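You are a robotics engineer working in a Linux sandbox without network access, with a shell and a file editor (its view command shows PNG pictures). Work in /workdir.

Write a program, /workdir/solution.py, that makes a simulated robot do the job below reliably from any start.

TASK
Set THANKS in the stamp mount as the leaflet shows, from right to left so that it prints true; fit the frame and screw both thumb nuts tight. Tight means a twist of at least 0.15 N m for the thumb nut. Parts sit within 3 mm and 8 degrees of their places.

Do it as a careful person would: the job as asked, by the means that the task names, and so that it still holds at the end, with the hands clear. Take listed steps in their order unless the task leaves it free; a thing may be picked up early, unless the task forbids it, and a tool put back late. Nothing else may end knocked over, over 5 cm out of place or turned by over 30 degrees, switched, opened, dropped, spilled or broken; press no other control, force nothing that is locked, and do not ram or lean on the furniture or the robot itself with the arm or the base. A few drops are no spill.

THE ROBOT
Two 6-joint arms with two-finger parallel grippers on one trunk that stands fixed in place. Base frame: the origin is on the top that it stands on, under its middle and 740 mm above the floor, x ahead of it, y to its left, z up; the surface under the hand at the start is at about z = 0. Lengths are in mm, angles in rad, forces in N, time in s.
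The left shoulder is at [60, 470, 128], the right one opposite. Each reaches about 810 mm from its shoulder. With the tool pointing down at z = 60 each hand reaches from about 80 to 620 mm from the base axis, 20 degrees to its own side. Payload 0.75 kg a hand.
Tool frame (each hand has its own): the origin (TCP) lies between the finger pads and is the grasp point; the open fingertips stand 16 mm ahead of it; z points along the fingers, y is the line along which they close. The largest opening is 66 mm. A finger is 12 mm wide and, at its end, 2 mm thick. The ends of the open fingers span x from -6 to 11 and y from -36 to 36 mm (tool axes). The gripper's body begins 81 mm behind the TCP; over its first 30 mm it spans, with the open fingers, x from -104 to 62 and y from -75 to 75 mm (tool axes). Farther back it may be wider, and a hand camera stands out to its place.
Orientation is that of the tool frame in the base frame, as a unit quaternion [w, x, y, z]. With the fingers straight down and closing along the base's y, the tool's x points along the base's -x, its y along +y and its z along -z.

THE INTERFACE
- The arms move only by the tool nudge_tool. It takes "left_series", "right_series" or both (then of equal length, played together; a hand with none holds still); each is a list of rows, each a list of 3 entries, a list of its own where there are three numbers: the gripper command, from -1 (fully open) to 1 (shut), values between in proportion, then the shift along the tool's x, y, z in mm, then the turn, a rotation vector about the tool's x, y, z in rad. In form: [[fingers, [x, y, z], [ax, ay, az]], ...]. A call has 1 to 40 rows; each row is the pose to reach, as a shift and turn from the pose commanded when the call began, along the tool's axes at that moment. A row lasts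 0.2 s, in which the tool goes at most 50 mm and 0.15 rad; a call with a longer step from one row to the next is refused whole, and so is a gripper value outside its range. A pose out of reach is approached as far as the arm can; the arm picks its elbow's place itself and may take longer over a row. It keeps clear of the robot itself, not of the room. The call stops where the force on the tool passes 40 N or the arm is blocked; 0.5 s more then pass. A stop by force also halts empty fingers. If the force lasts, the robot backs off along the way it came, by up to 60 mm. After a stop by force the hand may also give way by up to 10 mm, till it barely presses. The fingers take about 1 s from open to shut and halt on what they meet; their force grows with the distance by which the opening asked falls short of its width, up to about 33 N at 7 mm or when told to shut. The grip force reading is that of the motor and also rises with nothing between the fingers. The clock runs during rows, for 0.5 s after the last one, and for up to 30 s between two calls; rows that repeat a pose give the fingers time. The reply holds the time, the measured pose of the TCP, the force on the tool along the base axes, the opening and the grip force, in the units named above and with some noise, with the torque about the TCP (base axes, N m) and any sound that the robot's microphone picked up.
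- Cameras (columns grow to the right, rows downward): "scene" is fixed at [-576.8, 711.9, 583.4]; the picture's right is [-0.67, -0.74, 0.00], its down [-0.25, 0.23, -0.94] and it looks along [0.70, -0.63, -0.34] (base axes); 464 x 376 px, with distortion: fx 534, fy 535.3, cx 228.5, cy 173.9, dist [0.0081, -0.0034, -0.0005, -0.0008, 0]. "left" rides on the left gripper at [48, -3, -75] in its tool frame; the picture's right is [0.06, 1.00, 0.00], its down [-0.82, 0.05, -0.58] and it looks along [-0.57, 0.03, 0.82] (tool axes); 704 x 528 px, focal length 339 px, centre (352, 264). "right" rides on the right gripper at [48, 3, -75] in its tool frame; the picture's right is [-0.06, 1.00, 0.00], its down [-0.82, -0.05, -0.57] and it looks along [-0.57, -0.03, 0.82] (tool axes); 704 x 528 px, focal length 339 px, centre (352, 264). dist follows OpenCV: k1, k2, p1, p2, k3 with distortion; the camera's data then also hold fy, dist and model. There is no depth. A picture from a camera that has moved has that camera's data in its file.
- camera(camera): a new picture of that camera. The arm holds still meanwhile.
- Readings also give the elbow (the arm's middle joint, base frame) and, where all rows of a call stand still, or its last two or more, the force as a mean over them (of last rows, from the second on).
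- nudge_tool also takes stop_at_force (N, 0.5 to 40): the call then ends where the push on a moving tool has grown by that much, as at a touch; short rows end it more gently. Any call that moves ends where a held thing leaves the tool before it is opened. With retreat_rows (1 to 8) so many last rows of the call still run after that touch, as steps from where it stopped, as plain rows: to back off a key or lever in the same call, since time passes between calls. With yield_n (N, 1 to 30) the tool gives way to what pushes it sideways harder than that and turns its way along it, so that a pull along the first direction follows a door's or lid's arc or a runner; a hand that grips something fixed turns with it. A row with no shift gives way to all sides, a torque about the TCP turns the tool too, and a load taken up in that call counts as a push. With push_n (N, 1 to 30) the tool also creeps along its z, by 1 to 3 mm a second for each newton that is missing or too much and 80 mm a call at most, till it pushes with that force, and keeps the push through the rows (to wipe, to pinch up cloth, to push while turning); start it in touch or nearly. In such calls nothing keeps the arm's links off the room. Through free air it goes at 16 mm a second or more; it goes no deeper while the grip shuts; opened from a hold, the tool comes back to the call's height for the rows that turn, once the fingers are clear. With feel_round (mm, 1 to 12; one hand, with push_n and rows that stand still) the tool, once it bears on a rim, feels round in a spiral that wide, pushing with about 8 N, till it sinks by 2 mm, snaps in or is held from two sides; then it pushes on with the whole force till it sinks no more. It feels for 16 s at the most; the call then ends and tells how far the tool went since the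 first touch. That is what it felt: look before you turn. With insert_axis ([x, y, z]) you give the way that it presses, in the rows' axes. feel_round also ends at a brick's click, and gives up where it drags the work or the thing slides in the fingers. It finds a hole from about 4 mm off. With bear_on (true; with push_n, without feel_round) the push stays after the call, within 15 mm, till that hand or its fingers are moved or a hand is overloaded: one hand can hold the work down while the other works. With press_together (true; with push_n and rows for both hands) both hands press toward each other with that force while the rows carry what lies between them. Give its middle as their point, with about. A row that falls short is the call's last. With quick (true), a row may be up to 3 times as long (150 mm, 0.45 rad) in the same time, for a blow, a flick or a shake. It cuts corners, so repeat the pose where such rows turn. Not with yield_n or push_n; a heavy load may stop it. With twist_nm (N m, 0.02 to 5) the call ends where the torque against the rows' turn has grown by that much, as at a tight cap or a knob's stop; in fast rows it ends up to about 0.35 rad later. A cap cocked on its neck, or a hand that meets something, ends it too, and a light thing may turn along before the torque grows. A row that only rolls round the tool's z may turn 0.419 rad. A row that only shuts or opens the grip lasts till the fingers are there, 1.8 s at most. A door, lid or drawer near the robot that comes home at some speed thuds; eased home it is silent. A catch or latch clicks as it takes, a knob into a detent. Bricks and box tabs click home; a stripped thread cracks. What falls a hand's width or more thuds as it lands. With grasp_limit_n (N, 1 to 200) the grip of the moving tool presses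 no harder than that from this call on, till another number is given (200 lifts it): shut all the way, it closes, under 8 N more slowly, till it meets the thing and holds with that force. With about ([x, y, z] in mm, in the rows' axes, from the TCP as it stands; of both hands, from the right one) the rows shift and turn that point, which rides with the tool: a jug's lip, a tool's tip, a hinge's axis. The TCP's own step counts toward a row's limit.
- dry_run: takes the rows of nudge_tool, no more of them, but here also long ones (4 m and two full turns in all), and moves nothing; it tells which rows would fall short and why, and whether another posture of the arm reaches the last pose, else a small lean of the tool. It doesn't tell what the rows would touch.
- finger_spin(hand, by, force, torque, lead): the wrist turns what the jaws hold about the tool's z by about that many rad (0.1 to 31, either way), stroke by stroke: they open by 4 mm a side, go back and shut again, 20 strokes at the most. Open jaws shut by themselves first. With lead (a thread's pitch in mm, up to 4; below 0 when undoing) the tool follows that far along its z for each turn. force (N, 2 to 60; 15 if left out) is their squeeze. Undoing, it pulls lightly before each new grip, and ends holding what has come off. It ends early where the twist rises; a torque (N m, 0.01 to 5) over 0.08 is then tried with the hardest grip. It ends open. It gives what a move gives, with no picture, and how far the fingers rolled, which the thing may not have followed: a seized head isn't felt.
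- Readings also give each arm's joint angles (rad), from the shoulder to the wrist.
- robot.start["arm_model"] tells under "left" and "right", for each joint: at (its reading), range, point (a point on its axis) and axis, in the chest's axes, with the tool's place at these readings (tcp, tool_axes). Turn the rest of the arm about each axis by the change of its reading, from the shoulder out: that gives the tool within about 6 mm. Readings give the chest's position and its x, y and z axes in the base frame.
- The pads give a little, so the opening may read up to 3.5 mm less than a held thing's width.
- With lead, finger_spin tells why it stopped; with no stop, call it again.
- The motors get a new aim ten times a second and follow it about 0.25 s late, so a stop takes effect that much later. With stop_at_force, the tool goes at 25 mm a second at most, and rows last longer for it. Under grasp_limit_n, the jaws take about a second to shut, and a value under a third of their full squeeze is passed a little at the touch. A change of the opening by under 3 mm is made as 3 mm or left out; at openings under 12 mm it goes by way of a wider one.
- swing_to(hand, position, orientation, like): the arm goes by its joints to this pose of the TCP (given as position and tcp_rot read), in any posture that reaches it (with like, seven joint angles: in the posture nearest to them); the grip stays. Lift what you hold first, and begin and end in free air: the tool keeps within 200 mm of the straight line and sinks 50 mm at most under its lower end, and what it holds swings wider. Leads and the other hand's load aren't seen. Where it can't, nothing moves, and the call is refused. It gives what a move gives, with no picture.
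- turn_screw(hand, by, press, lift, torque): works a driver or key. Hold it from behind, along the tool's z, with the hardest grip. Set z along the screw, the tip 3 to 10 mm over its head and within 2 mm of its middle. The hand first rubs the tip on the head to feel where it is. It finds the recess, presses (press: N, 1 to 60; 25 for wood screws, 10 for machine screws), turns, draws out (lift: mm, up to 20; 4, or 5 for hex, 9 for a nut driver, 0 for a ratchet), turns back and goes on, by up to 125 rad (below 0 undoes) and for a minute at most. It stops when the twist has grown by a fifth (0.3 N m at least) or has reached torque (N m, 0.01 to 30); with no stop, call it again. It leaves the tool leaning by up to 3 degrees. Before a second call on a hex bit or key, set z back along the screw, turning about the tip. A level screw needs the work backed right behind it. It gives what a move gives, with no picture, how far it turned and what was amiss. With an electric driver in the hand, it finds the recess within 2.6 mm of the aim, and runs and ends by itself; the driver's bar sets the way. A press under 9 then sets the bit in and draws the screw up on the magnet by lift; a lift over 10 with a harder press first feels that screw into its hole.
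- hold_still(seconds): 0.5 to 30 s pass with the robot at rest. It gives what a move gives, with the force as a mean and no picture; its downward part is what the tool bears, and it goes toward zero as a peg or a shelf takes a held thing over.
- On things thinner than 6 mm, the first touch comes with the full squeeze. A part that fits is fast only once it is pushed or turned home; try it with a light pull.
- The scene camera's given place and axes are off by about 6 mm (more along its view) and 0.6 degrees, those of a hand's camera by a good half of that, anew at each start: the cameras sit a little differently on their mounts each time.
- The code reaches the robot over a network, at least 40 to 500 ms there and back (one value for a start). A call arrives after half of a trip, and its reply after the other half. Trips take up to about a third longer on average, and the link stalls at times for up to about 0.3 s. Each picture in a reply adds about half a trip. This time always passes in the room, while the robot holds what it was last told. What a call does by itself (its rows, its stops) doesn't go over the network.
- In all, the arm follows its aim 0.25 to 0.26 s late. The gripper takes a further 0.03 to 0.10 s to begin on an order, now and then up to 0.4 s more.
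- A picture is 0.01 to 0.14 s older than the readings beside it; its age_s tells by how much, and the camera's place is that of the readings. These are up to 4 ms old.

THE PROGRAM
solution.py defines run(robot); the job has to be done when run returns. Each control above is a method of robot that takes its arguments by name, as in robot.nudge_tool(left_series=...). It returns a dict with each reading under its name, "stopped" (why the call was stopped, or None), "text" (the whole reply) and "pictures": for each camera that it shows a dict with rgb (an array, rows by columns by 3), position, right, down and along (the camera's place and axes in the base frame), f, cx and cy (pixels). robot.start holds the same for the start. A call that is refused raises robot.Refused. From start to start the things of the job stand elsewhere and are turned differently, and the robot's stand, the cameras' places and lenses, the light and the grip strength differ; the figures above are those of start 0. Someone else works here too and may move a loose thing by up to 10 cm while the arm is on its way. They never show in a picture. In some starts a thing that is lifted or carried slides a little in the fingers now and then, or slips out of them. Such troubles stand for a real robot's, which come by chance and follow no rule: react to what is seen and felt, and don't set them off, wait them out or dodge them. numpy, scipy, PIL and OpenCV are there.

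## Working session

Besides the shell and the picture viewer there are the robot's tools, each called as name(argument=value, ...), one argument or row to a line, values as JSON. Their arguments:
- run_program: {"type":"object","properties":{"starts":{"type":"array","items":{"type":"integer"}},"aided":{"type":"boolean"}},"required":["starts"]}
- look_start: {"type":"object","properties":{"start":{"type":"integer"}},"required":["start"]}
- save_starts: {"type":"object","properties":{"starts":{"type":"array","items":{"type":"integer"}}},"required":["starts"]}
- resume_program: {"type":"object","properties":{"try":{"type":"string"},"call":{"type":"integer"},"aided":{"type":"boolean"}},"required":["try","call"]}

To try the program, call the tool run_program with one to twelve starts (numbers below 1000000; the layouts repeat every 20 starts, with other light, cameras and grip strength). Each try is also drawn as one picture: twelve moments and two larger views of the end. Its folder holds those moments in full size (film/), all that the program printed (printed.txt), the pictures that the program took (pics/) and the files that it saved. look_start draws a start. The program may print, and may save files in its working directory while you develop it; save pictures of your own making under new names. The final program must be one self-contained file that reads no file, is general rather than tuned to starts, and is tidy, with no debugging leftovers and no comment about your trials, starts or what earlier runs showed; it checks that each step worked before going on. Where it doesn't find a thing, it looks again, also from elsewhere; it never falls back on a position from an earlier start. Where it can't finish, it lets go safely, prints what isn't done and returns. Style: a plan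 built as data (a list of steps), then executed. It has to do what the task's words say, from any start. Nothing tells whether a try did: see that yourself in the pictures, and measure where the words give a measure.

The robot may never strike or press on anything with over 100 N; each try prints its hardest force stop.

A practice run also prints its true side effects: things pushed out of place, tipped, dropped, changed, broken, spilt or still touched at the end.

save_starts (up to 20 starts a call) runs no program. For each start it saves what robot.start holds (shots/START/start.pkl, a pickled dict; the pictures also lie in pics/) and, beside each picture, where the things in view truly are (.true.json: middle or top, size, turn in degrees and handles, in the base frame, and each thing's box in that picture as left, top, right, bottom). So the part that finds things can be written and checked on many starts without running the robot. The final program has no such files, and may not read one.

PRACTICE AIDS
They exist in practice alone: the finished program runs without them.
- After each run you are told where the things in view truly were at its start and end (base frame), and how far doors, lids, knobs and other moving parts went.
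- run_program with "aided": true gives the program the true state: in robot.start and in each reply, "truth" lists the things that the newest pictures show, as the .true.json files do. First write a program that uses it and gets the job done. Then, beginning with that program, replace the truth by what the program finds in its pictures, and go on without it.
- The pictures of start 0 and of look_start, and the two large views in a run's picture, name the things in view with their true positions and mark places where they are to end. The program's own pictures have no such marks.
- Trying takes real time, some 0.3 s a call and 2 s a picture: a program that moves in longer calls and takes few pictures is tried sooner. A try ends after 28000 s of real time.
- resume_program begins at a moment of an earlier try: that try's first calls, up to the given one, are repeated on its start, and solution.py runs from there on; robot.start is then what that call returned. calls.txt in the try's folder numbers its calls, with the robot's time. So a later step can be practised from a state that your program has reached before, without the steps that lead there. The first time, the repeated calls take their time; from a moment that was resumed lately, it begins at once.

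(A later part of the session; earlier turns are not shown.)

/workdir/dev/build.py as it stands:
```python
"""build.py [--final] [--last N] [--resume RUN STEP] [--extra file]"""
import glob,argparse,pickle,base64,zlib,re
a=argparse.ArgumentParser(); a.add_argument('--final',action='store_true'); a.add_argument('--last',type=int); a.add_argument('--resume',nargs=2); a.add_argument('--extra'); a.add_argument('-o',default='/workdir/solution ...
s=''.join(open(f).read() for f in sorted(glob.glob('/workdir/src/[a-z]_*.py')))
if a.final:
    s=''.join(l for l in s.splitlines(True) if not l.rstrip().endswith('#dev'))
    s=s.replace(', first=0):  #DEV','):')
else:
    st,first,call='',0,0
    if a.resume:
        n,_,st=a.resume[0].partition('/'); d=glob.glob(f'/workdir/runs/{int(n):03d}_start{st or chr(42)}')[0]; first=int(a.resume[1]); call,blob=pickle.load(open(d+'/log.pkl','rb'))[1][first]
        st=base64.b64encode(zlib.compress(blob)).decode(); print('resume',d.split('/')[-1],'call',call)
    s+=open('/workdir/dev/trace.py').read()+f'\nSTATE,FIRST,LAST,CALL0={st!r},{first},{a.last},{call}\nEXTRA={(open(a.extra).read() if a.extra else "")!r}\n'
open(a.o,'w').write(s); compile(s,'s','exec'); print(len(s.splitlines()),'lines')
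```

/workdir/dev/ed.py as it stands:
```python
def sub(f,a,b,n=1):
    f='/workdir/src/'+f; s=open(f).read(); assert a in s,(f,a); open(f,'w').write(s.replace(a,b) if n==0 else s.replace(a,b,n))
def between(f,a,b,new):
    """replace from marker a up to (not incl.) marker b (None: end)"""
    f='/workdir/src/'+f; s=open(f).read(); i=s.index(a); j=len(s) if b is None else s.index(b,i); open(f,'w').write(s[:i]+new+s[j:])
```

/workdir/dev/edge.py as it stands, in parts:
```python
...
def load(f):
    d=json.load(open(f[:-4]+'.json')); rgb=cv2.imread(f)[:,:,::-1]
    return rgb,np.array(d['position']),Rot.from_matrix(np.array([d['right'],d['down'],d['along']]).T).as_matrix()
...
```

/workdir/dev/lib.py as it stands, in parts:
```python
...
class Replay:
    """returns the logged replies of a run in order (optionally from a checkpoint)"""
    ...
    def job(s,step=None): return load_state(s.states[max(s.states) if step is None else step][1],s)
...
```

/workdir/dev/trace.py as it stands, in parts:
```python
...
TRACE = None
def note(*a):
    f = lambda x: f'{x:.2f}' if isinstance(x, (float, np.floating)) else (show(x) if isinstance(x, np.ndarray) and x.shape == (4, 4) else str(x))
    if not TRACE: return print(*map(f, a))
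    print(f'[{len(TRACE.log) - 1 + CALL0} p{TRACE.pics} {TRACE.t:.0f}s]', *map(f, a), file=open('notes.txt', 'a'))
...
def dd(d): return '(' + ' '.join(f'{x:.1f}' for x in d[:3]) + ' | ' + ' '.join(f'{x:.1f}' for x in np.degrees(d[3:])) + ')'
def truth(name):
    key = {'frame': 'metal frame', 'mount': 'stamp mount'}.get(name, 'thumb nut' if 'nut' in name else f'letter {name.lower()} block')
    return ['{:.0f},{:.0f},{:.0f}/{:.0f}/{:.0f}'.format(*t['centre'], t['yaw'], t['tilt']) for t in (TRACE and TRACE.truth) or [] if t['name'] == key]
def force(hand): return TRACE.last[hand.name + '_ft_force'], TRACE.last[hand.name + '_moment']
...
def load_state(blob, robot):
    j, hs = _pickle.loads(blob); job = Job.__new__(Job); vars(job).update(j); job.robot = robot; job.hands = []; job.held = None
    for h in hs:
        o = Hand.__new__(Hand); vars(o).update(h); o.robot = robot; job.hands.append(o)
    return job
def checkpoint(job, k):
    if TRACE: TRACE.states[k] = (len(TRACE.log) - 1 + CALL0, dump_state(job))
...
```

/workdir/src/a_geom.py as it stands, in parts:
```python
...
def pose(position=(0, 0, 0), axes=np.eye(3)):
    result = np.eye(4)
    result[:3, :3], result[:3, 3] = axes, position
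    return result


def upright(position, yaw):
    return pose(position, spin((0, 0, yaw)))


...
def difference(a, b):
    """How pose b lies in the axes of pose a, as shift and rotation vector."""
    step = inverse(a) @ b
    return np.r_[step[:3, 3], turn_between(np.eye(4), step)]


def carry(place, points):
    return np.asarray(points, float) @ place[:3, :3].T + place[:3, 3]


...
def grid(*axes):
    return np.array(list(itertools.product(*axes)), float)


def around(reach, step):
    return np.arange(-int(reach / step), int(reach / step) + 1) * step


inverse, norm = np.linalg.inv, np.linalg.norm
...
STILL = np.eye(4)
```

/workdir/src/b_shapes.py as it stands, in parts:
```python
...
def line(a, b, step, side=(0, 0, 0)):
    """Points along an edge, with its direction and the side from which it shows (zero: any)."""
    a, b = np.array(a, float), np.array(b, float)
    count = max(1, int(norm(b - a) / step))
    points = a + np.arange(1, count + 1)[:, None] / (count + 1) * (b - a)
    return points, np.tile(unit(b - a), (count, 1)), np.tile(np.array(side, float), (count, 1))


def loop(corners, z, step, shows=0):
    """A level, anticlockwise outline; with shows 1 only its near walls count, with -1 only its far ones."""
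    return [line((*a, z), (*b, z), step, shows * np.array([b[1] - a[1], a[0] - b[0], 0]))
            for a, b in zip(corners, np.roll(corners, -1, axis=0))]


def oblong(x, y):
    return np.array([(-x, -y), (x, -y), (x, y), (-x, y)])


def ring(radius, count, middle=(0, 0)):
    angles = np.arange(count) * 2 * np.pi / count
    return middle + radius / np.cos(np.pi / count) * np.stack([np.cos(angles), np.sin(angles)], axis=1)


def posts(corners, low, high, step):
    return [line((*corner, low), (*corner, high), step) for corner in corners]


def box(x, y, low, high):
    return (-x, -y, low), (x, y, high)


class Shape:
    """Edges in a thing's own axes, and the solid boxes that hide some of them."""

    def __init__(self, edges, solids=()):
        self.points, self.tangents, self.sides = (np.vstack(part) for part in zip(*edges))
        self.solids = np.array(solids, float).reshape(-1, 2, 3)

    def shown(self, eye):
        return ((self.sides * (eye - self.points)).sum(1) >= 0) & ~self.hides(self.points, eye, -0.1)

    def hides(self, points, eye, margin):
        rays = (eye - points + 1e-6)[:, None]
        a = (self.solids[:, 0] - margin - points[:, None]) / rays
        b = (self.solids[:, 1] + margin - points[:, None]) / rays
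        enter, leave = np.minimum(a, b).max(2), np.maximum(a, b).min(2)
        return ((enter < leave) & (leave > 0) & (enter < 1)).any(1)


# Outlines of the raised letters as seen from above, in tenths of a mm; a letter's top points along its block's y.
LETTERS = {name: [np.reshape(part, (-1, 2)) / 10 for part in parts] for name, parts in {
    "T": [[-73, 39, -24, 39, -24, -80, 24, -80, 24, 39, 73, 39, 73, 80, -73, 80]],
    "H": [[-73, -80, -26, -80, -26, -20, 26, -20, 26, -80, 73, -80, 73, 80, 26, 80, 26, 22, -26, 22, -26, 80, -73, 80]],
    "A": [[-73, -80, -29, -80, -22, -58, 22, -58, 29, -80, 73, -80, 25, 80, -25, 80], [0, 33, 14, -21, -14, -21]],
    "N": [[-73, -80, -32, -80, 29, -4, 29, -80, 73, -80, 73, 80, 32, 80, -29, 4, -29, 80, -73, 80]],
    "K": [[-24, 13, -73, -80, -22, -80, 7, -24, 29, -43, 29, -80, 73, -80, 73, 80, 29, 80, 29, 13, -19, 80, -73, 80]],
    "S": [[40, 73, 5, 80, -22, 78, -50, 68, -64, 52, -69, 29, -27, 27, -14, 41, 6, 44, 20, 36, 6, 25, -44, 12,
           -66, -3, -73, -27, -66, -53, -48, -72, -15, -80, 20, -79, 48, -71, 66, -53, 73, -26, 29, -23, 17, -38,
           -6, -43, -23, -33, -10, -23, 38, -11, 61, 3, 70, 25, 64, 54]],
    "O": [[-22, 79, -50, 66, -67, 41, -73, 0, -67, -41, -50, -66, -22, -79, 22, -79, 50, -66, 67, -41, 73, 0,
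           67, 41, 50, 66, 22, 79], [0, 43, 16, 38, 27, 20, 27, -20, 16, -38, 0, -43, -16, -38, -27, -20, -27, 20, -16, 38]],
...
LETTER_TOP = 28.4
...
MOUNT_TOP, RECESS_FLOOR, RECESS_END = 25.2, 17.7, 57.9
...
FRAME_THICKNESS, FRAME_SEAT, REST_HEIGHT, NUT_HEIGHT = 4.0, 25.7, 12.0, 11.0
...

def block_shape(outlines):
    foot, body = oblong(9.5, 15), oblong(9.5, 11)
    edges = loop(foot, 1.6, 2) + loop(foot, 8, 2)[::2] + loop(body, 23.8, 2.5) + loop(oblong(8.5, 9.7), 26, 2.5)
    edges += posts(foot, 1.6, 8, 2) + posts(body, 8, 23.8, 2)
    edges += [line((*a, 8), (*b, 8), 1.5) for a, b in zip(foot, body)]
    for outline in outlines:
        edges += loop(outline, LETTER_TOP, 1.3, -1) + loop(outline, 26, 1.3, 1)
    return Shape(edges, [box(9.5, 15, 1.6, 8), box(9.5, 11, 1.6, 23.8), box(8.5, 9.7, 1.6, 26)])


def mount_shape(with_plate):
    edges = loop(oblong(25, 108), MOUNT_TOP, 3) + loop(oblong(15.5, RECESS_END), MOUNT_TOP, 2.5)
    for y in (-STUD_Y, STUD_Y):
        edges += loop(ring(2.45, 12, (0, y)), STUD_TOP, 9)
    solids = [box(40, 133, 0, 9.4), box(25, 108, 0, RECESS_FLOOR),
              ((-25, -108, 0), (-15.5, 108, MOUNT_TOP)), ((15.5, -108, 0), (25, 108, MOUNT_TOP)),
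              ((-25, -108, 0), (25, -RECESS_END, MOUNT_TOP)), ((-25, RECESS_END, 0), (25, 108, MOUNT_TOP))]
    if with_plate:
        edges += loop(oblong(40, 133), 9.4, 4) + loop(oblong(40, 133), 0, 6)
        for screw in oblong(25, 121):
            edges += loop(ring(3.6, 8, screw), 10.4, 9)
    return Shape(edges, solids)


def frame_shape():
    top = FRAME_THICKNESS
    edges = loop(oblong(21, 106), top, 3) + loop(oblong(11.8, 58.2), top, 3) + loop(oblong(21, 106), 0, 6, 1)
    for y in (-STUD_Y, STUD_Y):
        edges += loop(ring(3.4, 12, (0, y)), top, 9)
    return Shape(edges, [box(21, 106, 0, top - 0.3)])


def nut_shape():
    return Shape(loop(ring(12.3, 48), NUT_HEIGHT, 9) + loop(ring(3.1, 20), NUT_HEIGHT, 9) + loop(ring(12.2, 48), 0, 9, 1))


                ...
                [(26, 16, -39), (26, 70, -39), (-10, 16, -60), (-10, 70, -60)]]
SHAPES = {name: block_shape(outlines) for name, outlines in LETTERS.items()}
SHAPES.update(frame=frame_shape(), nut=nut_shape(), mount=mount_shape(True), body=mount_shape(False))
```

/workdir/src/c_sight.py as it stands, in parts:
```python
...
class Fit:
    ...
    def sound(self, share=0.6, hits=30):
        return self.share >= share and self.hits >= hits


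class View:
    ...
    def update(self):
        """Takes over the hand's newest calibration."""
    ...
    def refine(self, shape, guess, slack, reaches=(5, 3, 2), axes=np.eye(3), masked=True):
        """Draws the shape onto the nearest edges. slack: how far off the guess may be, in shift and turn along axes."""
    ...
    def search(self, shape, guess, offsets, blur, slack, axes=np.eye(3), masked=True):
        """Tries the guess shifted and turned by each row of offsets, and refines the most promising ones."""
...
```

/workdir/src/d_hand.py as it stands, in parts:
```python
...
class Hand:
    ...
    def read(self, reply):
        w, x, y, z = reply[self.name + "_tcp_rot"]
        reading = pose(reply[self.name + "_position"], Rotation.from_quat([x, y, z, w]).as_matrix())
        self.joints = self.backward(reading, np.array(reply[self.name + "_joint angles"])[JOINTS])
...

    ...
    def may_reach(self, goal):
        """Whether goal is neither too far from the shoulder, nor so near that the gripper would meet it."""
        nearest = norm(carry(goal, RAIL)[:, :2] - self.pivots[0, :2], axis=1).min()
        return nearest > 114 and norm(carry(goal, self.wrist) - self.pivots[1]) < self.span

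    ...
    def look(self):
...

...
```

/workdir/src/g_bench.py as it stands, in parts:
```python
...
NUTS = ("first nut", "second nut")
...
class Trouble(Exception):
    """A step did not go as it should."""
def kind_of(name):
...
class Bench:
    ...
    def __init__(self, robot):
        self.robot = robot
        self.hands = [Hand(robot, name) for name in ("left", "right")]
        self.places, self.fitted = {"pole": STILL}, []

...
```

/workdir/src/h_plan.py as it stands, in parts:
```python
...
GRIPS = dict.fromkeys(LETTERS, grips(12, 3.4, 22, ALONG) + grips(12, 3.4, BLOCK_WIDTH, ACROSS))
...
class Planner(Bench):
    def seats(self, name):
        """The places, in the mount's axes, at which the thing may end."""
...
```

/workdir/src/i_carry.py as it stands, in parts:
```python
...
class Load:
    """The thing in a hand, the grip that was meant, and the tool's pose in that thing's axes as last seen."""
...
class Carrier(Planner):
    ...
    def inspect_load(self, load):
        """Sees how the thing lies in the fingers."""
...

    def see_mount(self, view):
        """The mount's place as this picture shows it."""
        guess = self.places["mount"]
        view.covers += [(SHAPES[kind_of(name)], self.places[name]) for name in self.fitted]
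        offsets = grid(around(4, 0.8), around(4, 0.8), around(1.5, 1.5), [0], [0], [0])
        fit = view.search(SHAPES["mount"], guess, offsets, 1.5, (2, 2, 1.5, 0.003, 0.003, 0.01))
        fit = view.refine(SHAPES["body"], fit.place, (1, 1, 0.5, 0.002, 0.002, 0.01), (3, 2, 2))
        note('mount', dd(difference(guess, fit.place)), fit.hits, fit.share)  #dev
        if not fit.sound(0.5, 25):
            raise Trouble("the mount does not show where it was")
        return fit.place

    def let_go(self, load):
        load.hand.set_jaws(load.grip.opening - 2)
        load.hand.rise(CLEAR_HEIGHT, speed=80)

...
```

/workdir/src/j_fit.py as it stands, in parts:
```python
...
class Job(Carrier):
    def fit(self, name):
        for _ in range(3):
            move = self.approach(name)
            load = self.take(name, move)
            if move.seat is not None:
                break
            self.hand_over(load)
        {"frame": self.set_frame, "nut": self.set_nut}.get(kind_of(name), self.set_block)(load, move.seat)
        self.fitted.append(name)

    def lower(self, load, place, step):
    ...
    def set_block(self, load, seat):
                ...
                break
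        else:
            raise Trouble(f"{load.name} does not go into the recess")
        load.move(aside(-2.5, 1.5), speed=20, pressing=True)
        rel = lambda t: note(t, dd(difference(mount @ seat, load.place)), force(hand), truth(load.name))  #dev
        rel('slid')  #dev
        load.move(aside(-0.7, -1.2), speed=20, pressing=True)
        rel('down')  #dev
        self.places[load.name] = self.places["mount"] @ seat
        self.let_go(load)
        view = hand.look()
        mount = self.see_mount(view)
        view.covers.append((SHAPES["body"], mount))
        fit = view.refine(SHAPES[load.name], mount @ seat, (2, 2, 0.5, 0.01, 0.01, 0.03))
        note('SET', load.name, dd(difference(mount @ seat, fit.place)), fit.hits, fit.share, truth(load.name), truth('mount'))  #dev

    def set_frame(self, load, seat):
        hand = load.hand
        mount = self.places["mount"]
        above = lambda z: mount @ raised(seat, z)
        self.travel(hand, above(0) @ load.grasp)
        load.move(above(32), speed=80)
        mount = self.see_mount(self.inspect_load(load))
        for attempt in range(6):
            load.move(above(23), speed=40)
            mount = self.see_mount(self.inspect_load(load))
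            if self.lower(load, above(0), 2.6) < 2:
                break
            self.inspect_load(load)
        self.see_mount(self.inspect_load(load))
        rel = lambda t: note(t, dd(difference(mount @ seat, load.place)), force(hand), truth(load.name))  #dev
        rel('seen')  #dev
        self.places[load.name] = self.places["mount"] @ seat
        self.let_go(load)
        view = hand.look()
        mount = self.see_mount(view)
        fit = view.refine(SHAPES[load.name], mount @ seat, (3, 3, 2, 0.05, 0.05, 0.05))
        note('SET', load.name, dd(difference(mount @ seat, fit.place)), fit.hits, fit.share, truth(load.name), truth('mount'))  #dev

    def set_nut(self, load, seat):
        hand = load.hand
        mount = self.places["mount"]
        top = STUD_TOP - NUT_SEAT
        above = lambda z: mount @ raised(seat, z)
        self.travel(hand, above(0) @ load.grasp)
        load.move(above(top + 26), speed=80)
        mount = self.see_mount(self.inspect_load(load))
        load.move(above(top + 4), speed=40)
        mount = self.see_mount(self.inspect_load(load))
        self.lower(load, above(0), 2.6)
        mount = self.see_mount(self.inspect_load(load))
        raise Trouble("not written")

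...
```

View /tmp/v.png

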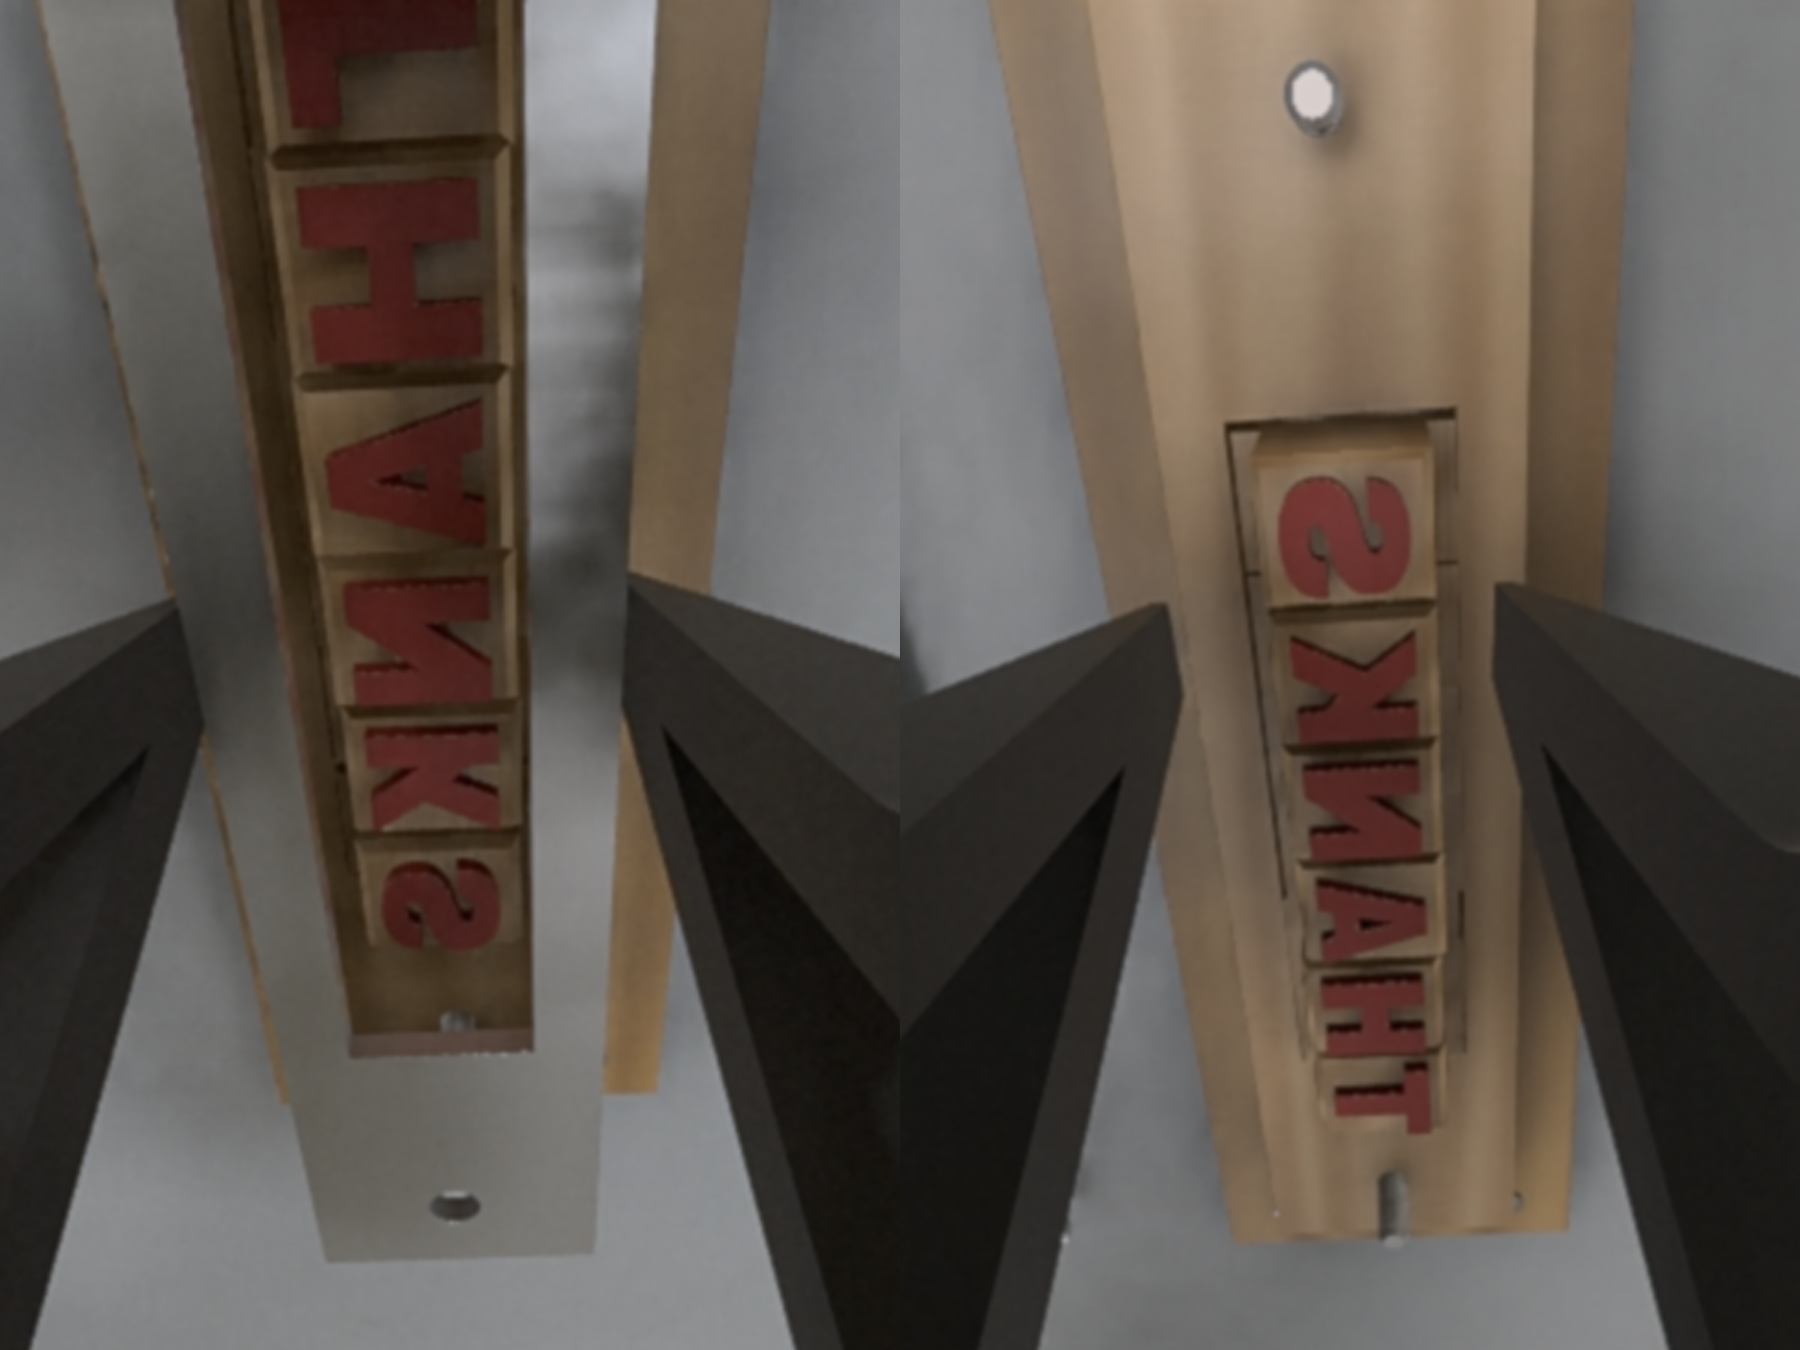

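```bash
cd /workdir && python3 - <<'E'
exec(open('/workdir/dev/ed.py').read())
sub('d_hand.py','nearest > 114','nearest > 128')
between('b_shapes.py','class Shape:','# Outlines of the raised','''class Shape:
    """Edges in a thing's own axes, and the solid boxes that hide some of them, each with its pose."""

    def __init__(self, edges, solids=(), poses=None):
        self.points, self.tangents, self.sides = (np.vstack(part) for part in zip(*edges))
        self.solids = np.array(solids, float).reshape(-1, 2, 3)
        self.poses = np.tile(STILL, (len(self.solids), 1, 1)) if poses is None else poses

    def shown(self, eye):
        return ((self.sides * (eye - self.points)).sum(1) >= 0) & ~self.hides(self.points, eye, -0.1)

    def hides(self, points, eye, margin):
        local = (np.vstack([eye, points]) - self.poses[:, None, :3, 3]) @ self.poses[:, :3, :3]
        points, rays = local[:, 1:], local[:, :1] - local[:, 1:] + 1e-6
        a = (self.solids[:, :1] - margin - points) / rays
        b = (self.solids[:, 1:] + margin - points) / rays
        enter, leave = np.minimum(a, b).max(2), np.maximum(a, b).min(2)
        return ((enter < leave) & (leave > 0) & (enter < 1)).any(0)


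def joined(parts):
    """One shape made of several, each with its place."""
    edges = [(carry(place, shape.points), shape.tangents @ place[:3, :3].T, shape.sides @ place[:3, :3].T)
             for shape, place in parts]
    return Shape(edges, np.vstack([shape.solids for shape, _ in parts]),
                 np.vstack([place @ shape.poses for shape, place in parts]))


''')
between('b_shapes.py','def block_shape','def mount_shape','''def block_shape(outlines, with_wood):
    foot, body, edges = oblong(9.5, 15), oblong(9.5, 11), []
    for outline in outlines:
        edges += loop(outline, LETTER_TOP, 1.3, -1) + loop(outline, 26, 1.3, 1)
    if with_wood:
        edges += loop(foot, 1.6, 2) + loop(foot, 8, 2)[::2] + loop(body, 23.8, 2.5) + loop(oblong(8.5, 9.7), 26, 2.5)
        edges += posts(foot, 1.6, 8, 2) + posts(body, 8, 23.8, 2)
        edges += [line((*a, 8), (*b, 8), 1.5) for a, b in zip(foot, body)]
    return Shape(edges, [box(9.5, 15, 1.6, 8), box(9.5, 11, 1.6, 23.8), box(8.5, 9.7, 1.6, 26)])


def walls(outer, inner, low, high):
    """The four solid boxes round an oblong opening."""
    (x, y), (u, v) = outer, inner
    return [((-x, -y, low), (-u, y, high)), ((u, -y, low), (x, y, high)),
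            ((-x, -y, low), (x, -v, high)), ((-x, v, low), (x, y, high))]


''')
between('b_shapes.py','    solids = [box(40, 133','    if with_plate','''    solids = [box(40, 133, 0, 9.4), box(25, 108, 0, RECESS_FLOOR), *walls((25, 108), (15.5, RECESS_END), 0, MOUNT_TOP)]
''')
sub('b_shapes.py','[box(21, 106, 0, top - 0.3)]','walls((21, 106), (11.8, 58.2), 0, top - 0.3)')
sub('b_shapes.py','''    return Shape(loop(ring(12.3, 48), NUT_HEIGHT, 9) + loop(ring(3.1, 20), NUT_HEIGHT, 9) + loop(ring(12.2, 48), 0, 9, 1))
''','''    edges = loop(ring(12.3, 48), NUT_HEIGHT, 9) + loop(ring(3.1, 20), NUT_HEIGHT, 9) + loop(ring(12.2, 48), 0, 9, 1)
    turns = np.array([upright((0, 0, 0), yaw) for yaw in np.arange(6) * np.pi / 6])
    return Shape(edges, [box(11.8, 3.2, 0, NUT_HEIGHT)] * 6, turns)
''')
sub('b_shapes.py','''SHAPES = {name: block_shape(outlines) for name, outlines in LETTERS.items()}
SHAPES.update(frame=frame_shape(), nut=nut_shape(), mount=mount_shape(True), body=mount_shape(False))
''','''SHAPES = {name: block_shape(outlines, True) for name, outlines in LETTERS.items()}
SHAPES.update(frame=frame_shape(), nut=nut_shape(), mount=mount_shape(True), body=mount_shape(False))
FITTED_SHAPES = {**SHAPES, **{name: block_shape(outlines, False) for name, outlines in LETTERS.items()}}
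''')
sub('g_bench.py','self.places, self.fitted = {"pole": STILL}, []','self.places, self.fitted = {"pole": STILL}, {}')
between('i_carry.py','    def see_mount','    def let_go','''    def stamp(self, base, without=None):
        """The shape of the mount, or of its body alone, with the parts fitted so far."""
        parts = [(FITTED_SHAPES[kind_of(name)], place) for name, place in self.fitted.items() if name != without]
        return joined([(SHAPES[base], STILL), *parts])

    def see_mount(self, view):
        """The place of the mount's body, which has some play in its plate, as this picture shows it."""
        guess = self.places["mount"]
        offsets = grid(around(4, 0.8), around(4, 0.8), around(1.5, 1.5), [0], [0], [0])
        fit = view.search(self.stamp("mount"), guess, offsets, 1.5, (2, 2, 1.5, 0.003, 0.003, 0.01))
        fit = view.refine(self.stamp("body"), fit.place, (1, 1, 0.5, 0.002, 0.002, 0.01), (3, 2, 2))
        note('mount', dd(difference(guess, fit.place)), fit.hits, fit.share)  #dev
        if not fit.sound(0.45, 25):
            raise Trouble("the mount does not show where it was")
        return fit.place

    def see_fitted(self, hand):
        """Looks at the parts in the mount and notes how they lie. Gives the fits of those in sight."""
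        view, fits = hand.look(), {}
        mount = self.see_mount(view)
        for name, place in self.fitted.items():
            view.covers = [(self.stamp("mount", without=name), mount)]
            slack = (1.5, 1.5, 0.3, 0.005, 0.005, 0.001 if name in NUTS else 0.02)
            fits[name] = view.refine(FITTED_SHAPES[kind_of(name)], mount @ place, slack, (6, 4, 2, 2))
            if fits[name].sound(0.6, 25):
                self.fitted[name] = inverse(mount) @ fits[name].place
            note('   fitted', name, self.fitted[name], fits[name].hits, fits[name].share, truth(name))  #dev
        return fits

''')
between('j_fit.py','        self.places[load.name] = self.places["mount"] @ seat','    def set_frame','''        self.leave(load, seat)

    def leave(self, load, seat):
        self.places[load.name] = self.places["mount"] @ seat
        self.fitted[load.name] = seat
        self.let_go(load)
        self.see_fitted(load.hand)

''')
between('j_fit.py','''        self.places[load.name] = self.places["mount"] @ seat
        self.let_go(load)
        view''','    def set_nut','''        self.leave(load, seat)

''')
sub('j_fit.py','''        self.fitted.append(name)
''','')
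E
cat > /tmp/z.py <<'E'
exec(open('/workdir/dev/lib.py').read())
for run,p0,p1 in (('12/0',39,41),('12/1',37,39)):
    R=Replay(run); job=R.job(7); job.fitted={n:job.seats(n)[0] for n in job.fitted}
    v=R.view(job,p0); v.hand.look=lambda:v; job.see_fitted(v.hand);  job.see_fitted(v.hand); del v.hand.look
    v=R.view(job,p1); h=v.hand; h.look=lambda:v
    g=min(GRIPS['frame'],key=lambda g:g.cost)
    job.see_mount(job.inspect_load(Load('frame',h,g,g.grasp)))
E
time python3 /tmp/z.py; python3 dev/t_plan.py | grep -E "^(5|8|14|13|12) "
```

```text
mount (-1.1 -0.1 0.2 | 0.2 0.9 0.1) 478 0.82
   fitted T <-0.3 -48.3 17.6 y-90.2 t-0.0,-0.0> 44 1.00 []
   fitted H <0.1 -29.4 17.8 y-90.2 t-0.0,0.1> 57 0.95 []
   fitted A <0.3 -10.4 17.7 y-90.0 t0.0,0.0> 43 0.90 []
   fitted N <0.2 8.5 17.7 y-90.0 t0.0,0.0> 57 0.95 []
   fitted K <-0.2 27.6 17.7 y-90.7 t-0.0,-0.0> 58 1.00 []
   fitted S <0.1 47.6 17.7 y-89.8 t-0.0,0.0> 35 0.69 []
mount (-0.9 0.5 0.8 | 0.3 0.7 0.2) 216 0.82
   fitted T <-0.3 -48.2 17.6 y-90.2 t-0.0,-0.1> 44 1.00 []
   fitted H <0.1 -29.3 17.8 y-90.2 t-0.0,0.2> 57 0.95 []
   fitted A <0.3 -10.5 17.6 y-89.9 t0.0,0.0> 44 0.92 []
   fitted N <0.2 8.3 17.6 y-89.9 t0.0,-0.0> 57 0.95 []
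   fitted K <-0.2 27.4 17.7 y-90.8 t-0.0,-0.0> 58 1.00 []
   fitted S <0.2 48.0 17.8 y-90.1 t-0.0,0.1> 43 0.84 []
held frame (-0.1 0.3 0.9 | 0.1 0.5 -0.1) 178 0.92 <335.2 -73.7 57.5 y179.5 t-0.1,0.2> [] 41.00
mount (0.1 -0.8 0.3 | -0.1 0.4 0.2) 301 0.88
mount (0.1 -2.2 0.0 | -0.1 0.5 -0.1) 484 0.82
   fitted T <-0.3 -48.3 17.7 y-90.3 t-0.0,-0.0> 44 1.00 []
   fitted H <-0.6 -29.4 17.8 y-90.1 t-0.0,0.1> 49 0.82 []
   fitted A <0.1 -10.4 17.7 y-90.1 t0.0,0.0> 44 0.92 []
   fitted N <-0.0 8.6 17.7 y-90.0 t-0.0,0.0> 60 1.00 []
   fitted K <0.1 27.5 17.7 y-90.3 t-0.0,-0.0> 58 1.00 []
   fitted S <0.1 47.4 17.9 y-90.6 t-0.0,0.0> 50 0.98 []
mount (0.5 -2.1 0.1 | -0.0 -0.0 -0.1) 214 0.88
   fitted T <-0.3 -48.4 17.7 y-90.1 t-0.0,-0.1> 44 1.00 []
   fitted H <-0.6 -29.4 17.8 y-89.9 t0.0,0.1> 49 0.82 []
   fitted A <0.1 -10.4 17.7 y-90.0 t0.0,0.0> 44 0.92 []
   fitted N <-0.0 8.6 17.7 y-89.8 t-0.0,0.0> 60 1.00 []
   fitted K <0.1 27.5 17.7 y-90.2 t-0.0,-0.0> 58 1.00 []
   fitted S <0.1 47.4 18.0 y-90.9 t-0.1,0.1> 50 0.98 []
held frame (-0.1 1.0 0.4 | 0.1 -0.3 0.1) 175 0.92 <290.1 -71.2 56.3 y179.0 t0.6,0.2> [] 41.00
mount (-0.7 -1.1 -0.4 | -0.1 0.2 -0.0) 300 0.87
5 1s T:r0.0 H:r0.0 A:r1.0[0,-15] N:r0.0 K:l0.6[0,9] S:r1.0[0,15] frame:r0.0 first:r0.0 secon:r0.0
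8 2s T:r0.0 H:r0.2 A:r0.0 N:r1.5[0,5]>(372,-160)r0.0 K:r0.0 S:r0.0 frame:r0.0 first:r0.1 secon:r0.0
12 2s T:r0.0 H:r1.0[0,15] A:l1.3>(312,8)r0.0 N:r0.0 K:r0.0 S:r0.2 frame:r0.0 first:r0.0 secon:r0.0
13 3s T:l1.2>(192,56)r0.0 H:l1.2>(192,56)r0.0 A:l1.0[0,-15] N:r0.0 K:r0.1 S:r0.0 frame:r0.0 first:l0.0 secon:r0.0
14 2s T:l1.2>(240,44)r0.0 H:r0.0 A:r0.3[0,5] N:r0.0 K:r0.0 S:r0.1 frame:r0.0 first:r0.0 secon:r0.0
real	0m8.713s
user	0m7.598s
sys	0m0.640s
```

```bash
cd /workdir && python3 - <<'E'
exec(open('/workdir/dev/ed.py').read())
sub('i_carry.py','(2, 2, 1.5, 0.003, 0.003, 0.01)','(2, 2, 1.5, 0.005, 0.005, 0.01)')
sub('i_carry.py','(1, 1, 0.5, 0.002, 0.002, 0.01)','(1, 1, 0.5, 0.004, 0.004, 0.01)')
s=open('dev/trace.py').read()
s=s.replace("    return job\n","    if isinstance(job.fitted, list): job.fitted = {n: job.seats(n)[0] for n in job.fitted}\n    return job\n")
open('dev/trace.py','w').write(s)
E
python3 dev/build.py --resume 12/0 7 --last 9
```

```text
resume 012_start0 call 176
1336 lines
```

resume_program(
  try="012_start0",
  call=176,
  aided=true,
)

```text
start 0: the program ran to its end; ended at 392 s after 38 calls; force stops 0; side effects: type nut is still touched; picture: runs/013_start0/film.png
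truly, at the start (base frame, mm): letter t block middle [159.0, -1.0, 14.0], turned 92.0 degrees; letter h block middle [392.0, 15.0, 14.0], turned 175.0 degrees; letter a block middle [437.0, 14.0, 14.0], turned 64.0 degrees; letter n block middle [452.0, -166.0, 14.0], turned 43.0 degrees; letter k block middle [319.0, 167.0, 14.0], turned 24.0 degrees; letter s block middle [248.0, 73.0, 14.0], turned -71.0 degrees; metal frame middle [237.0, -70.0, 14.0], turned -90.0 degrees; thumb nut middle [433.0, -49.0, 6.0], turned 167.0 degrees; thumb nut middle [398.0, -317.0, 6.0], turned -98.0 degrees; letter o block middle [439.0, 60.0, 14.0], turned -94.0 degrees; stamp mount middle [335.0, -70.0, 20.0], turned -90.0 degrees; letter u block middle [435.0, -96.0, 14.0], turned -87.0 degrees; frame rest middle [237.0, -70.0, 6.0], turned -90.0 degrees; leaflet middle [616.0, -20.0, 133.0], turned -89.0 degrees; wooden rod middle [238.0, 436.0, 20.0], turned 90.0 degrees; yellow ribbon spool middle [442.0, 436.0, 42.0], turned 0.0 degrees
truly, at the end (base frame, mm): letter t block middle [336.0, -119.0, 32.0], turned -90.0 degrees; letter h block middle [336.0, -100.0, 32.0], turned -90.0 degrees; letter a block middle [336.0, -81.0, 32.0], turned -90.0 degrees; letter n block middle [336.0, -62.0, 32.0], turned -90.0 degrees; letter k block middle [336.0, -43.0, 32.0], turned -90.0 degrees; letter s block middle [336.0, -23.0, 32.0], turned -90.0 degrees; metal frame middle [337.0, -70.0, 28.0], turned 90.0 degrees; thumb nut middle [433.0, -49.0, 6.0], turned 167.0 degrees; thumb nut middle [338.0, 21.0, 46.0], turned -39.0 degrees; stamp mount middle [336.0, -70.0, 20.0], turned -90.0 degrees; letter o block middle [439.0, 60.0, 14.0], turned -94.0 degrees; frame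 rest middle [237.0, -70.0, 6.0], turned -90.0 degrees; letter u block middle [435.0, -96.0, 14.0], turned -87.0 degrees; wooden rod middle [238.0, 436.0, 20.0], turned 90.0 degrees; rod rest middle [238.0, 433.0, 11.0], turned -90.0 degrees; leaflet middle [616.0, -20.0, 133.0], turned -89.0 degrees
~~~~~~~~~~~~~~~~~~~~~~~~~~~~~~~~~~~~~~~~~~~~~~~~~~~~~~~~~~~~~~~~~~~~~~~~~^^^^^^^^^^^^^^^^^
  File "solution.py", line 1259, in set_nut
    raise Trouble("not written")
<run_path>.Trouble: not written
```

```bash
cd /workdir && cut -c1-190 runs/013_start0/notes.txt | head -70; cat > dev/pic.py <<'E'
"""pic.py RUN scale x0 y0 x1 y1 p..."""
exec(open('/workdir/dev/lib.py').read())
import sys
R=Replay(sys.argv[1]); s=float(sys.argv[2]); c=list(map(int,sys.argv[3:7])); ims=[]
for p in map(int,sys.argv[7:]):
    im=cv2.imread(R.files[R.cams[p-1]])[c[1]:c[3],c[0]:c[2]].astype(float)
    im=(255*np.clip(im/np.percentile(im,99.5),0,1)**0.8).astype(np.uint8); ims.append(cv2.resize(im,None,fx=s,fy=s,interpolation=cv2.INTER_CUBIC))
n=max(1,min(len(ims),int(1600/ims[0].shape[1])))
while len(ims)%n: ims.append(ims[0]*0)
cv2.imwrite('/tmp/v.png',np.vstack([np.hstack(ims[i:i+n]) for i in range(0,len(ims),n)]))
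E
```

```text
[176 p0 0s] ==== STEP 7 fit frame
[176 p0 0s] approach frame right 0.00 <236.5 -76.0 27.3 y-90.9 t-0.1,0.1> direct
[179 p1 327s] spot frame <234.6 -71.3 12.5 y-0.9 t0.2,-0.2> 209 1.00 ['237,-70,14/-90/0']
[183 p1 335s] take frame (-0.1 -0.2 0.2 | -0.1 0.0 0.3) 41.00 32.90
[188 p2 346s] held frame (-0.2 -0.9 -0.8 | -0.1 0.6 0.1) 186 0.95 <334.0 -74.4 55.4 y179.1 t-0.3,0.1> ['335,-71,58/90/0'] 41.00
[188 p2 346s] mount (-0.3 0.3 -0.8 | 0.5 1.0 0.1) 253 0.71
[190 p3 349s] held frame (-0.0 0.1 0.1 | 0.0 -0.2 -0.0) 188 0.96 <334.2 -75.2 44.8 y179.3 t1.3,-0.2> ['336,-72,47/90/1'] 41.00
[190 p3 349s] mount (-0.1 0.0 -0.6 | 0.3 0.8 0.2) 236 0.76
[191 p3 352s]   lower (0.5 0.8 15.0 | 0.3 -0.1 -0.2) [-0.8, -2.6, 1.2] ['336,-72,43/90/1']
[192 p3 354s]   lower (0.9 -0.1 11.5 | 0.3 -0.0 -0.2) [1.6, 1.3, 3.8] ['336,-71,39/90/1']
[193 p3 355s]   lower (1.2 0.6 7.2 | 0.4 -0.1 -0.2) [0.1, 0.6, 4.3] ['335,-71,35/90/1']
[194 p3 357s]   lower (1.2 0.5 2.9 | 0.4 -0.1 -0.2) [1.6, 2.6, 3.6] ['335,-71,30/90/1']
[195 p3 359s]   lower (0.6 -0.4 0.6 | 0.3 0.0 -0.2) [2.6, 4.7, 10.5] ['336,-71,28/90/1']
[196 p4 359s] held frame (0.0 0.3 -0.3 | -0.1 1.4 -0.1) 168 0.86 <334.4 -74.5 25.3 y179.2 t-0.6,-0.1> ['336,-70,28/90/1'] 41.00
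[196 p4 359s] mount (-0.1 -0.1 -0.6 | 0.2 1.1 0.2) 328 0.82
[196 p4 359s] seen (0.0 0.2 0.1 | 0.2 1.3 -0.2) ([2.6, 4.7, 10.5], [-0.37, 0.13, -0.02]) ['336,-70,28/90/1']
[199 p5 364s] mount (0.7 0.2 -0.3 | 0.3 0.8 -0.0) 472 0.80
[199 p5 364s]    fitted T <0.0 -48.4 17.7 y-90.0 t0.0,0.0> 23 0.96 ['336,-119,32/-90/0']
[199 p5 364s]    fitted H <-0.0 -29.4 17.8 y-90.1 t-0.0,0.0> 58 0.97 ['336,-100,32/-90/0']
[199 p5 364s]    fitted A <-0.0 -10.4 17.7 y-90.0 t-0.0,0.0> 45 0.94 ['336,-81,32/-90/0']
[199 p5 364s]    fitted N <-0.1 8.6 17.7 y-89.7 t-0.0,-0.0> 60 1.00 ['336,-62,32/-90/0']
[199 p5 364s]    fitted K <-0.0 27.6 17.7 y-90.0 t-0.0,0.0> 55 0.95 ['336,-43,32/-90/0']
[199 p5 364s]    fitted S <-0.1 47.8 17.8 y-90.0 t-0.0,-0.0> 43 0.84 ['336,-23,32/-90/0']
[199 p5 364s]    fitted frame <0.3 -0.3 26.1 y179.9 t-0.1,0.1> 123 0.95 ['337,-70,28/90/0']
[199 p5 364s] ==== STEP 8 fit first nut
[199 p5 364s] approach first nut right 0.00 <394.4 -322.1 20.0 y-0.0 t0.0,-0.1> direct
[202 p6 371s] spot first nut <391.1 -321.9 2.3 y0.0 t0.3,0.1> 57 0.65 0.56 ['433,-49,6/167/0', '398,-317,6/-98/0']
[205 p6 377s] take first nut (0.6 -0.3 0.9 | 0.0 -0.1 0.1) 24.40 32.70
[209 p7 384s] held first nut (0.7 -0.2 -1.8 | 0.2 3.0 -0.0) 56 0.77 <335.8 16.5 60.9 y59.1 t2.0,2.7> ['433,-49,6/167/0', '336,22,65/-39/1'] 24.40
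[209 p7 384s] mount (-0.1 -0.7 1.1 | -0.1 1.2 -0.2) 196 0.88
[211 p8 387s] held first nut (-0.0 -0.0 -0.1 | 0.1 0.1 0.0) 61 0.84 <336.8 16.4 42.9 y59.0 t1.8,0.3> ['433,-49,6/167/0', '337,21,48/-39/2'] 24.40
[211 p8 387s] mount (-0.1 -0.4 0.9 | -0.1 1.1 -0.1) 161 0.87
[212 p8 390s]   lower (-0.8 -0.6 10.9 | 0.2 -0.1 -0.1) [6.4, 9.9, -0.7] ['433,-49,6/167/0', '338,21,46/-39/2']
[213 p8 391s]   lower (-0.3 -0.4 11.1 | 0.2 -0.3 -0.0) [7.0, 13.0, 0.8] ['433,-49,6/167/0', '338,21,46/-39/3']
[214 p9 391s] held first nut (-0.1 0.0 0.1 | -0.3 0.1 -0.0) 65 0.89 <336.8 16.6 41.4 y59.0 t1.1,0.1> ['433,-49,6/167/0', '338,21,46/-39/3'] 24.40
[214 p9 391s] mount (-0.2 -0.4 0.5 | 0.0 1.1 -0.1) 156 0.85
[214 p9 391s] Traceback (most recent call last):
  File "solution.py", line 1328, in run
    else: job.execute(PLAN[FIRST:LAST], FIRST)
          ~~~~~~~~~~~^^^^^^^^^^^^^^^^^^^^^^^^^
  File "solution.py", line 1269, in execute
    getattr(self, step)(*arguments)
    ~~~~~~~~~~~~~~~~~~~^^^^^^^^^^^^
  File "solution.py", line 1185, in fit
    {"frame": self.set_frame, "nut": self.set_nut}.get(kind_of(name), self.set_block)(load, move.seat)
    ~~~~~~~~~~~~~~~~~~~~~~~~~~~~~~~~~~~~~~~~~~~~~~~~~~~~~~~~~~~~~~~~~~~~~~~~~~~~~~~~~^^^^^^^^^^^^^^^^^
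  File "solution.py", line 1259, in set_nut
    raise Trouble("not written")
<run_path>.Trouble: not written

[214 p9 391s] END cpu 7.24
```

```bash
cd /workdir && python3 dev/pic.py 13 3 230 100 480 400 5 6 7 9
```

```text
(no output)
```

View /tmp/v.png

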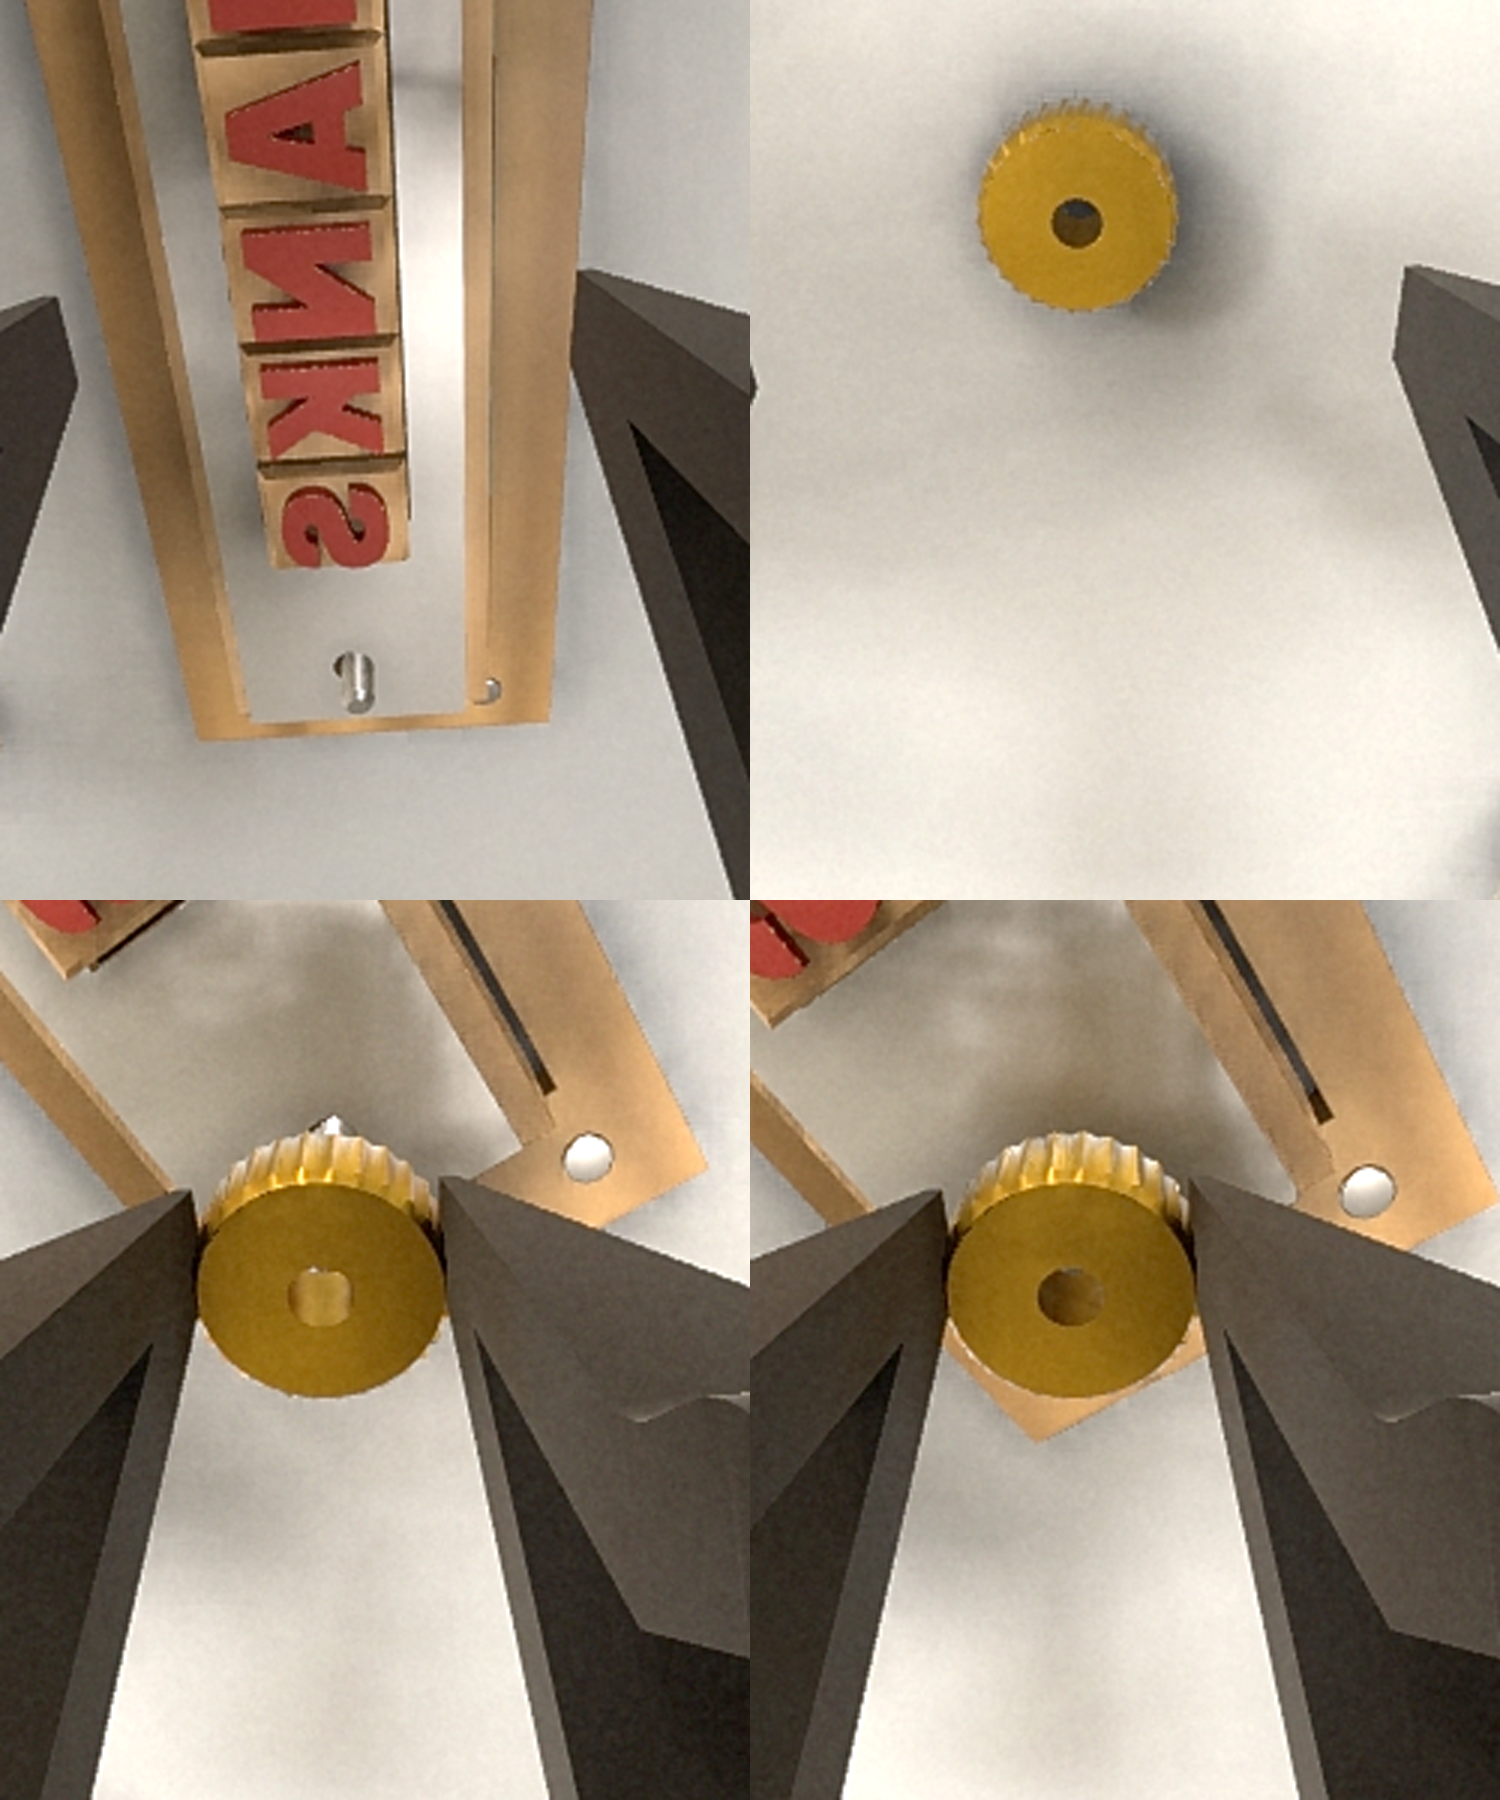

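```bash
cd /workdir
cat > dev/x_spin.py <<'E'
h=job.hands[1]; h.read(TRACE.start)
def rep(tag,r):
    h.read(r); h.look(); note(tag, h.tool, h.joints.round(2), h.opening, force(h), truth('nut'))
for k in range(5):
    r=TRACE.finger_spin(hand='right',by=6.3 if k==0 else 25,lead=1.0,torque=0.2)
    if k==0: note({a:b for a,b in r.items() if a not in('truth',)})
    rep('spin',r)
E
python3 dev/build.py --resume 13/0 8 --extra dev/x_spin.py
```

```text
resume 013_start0 call 199
1336 lines
```

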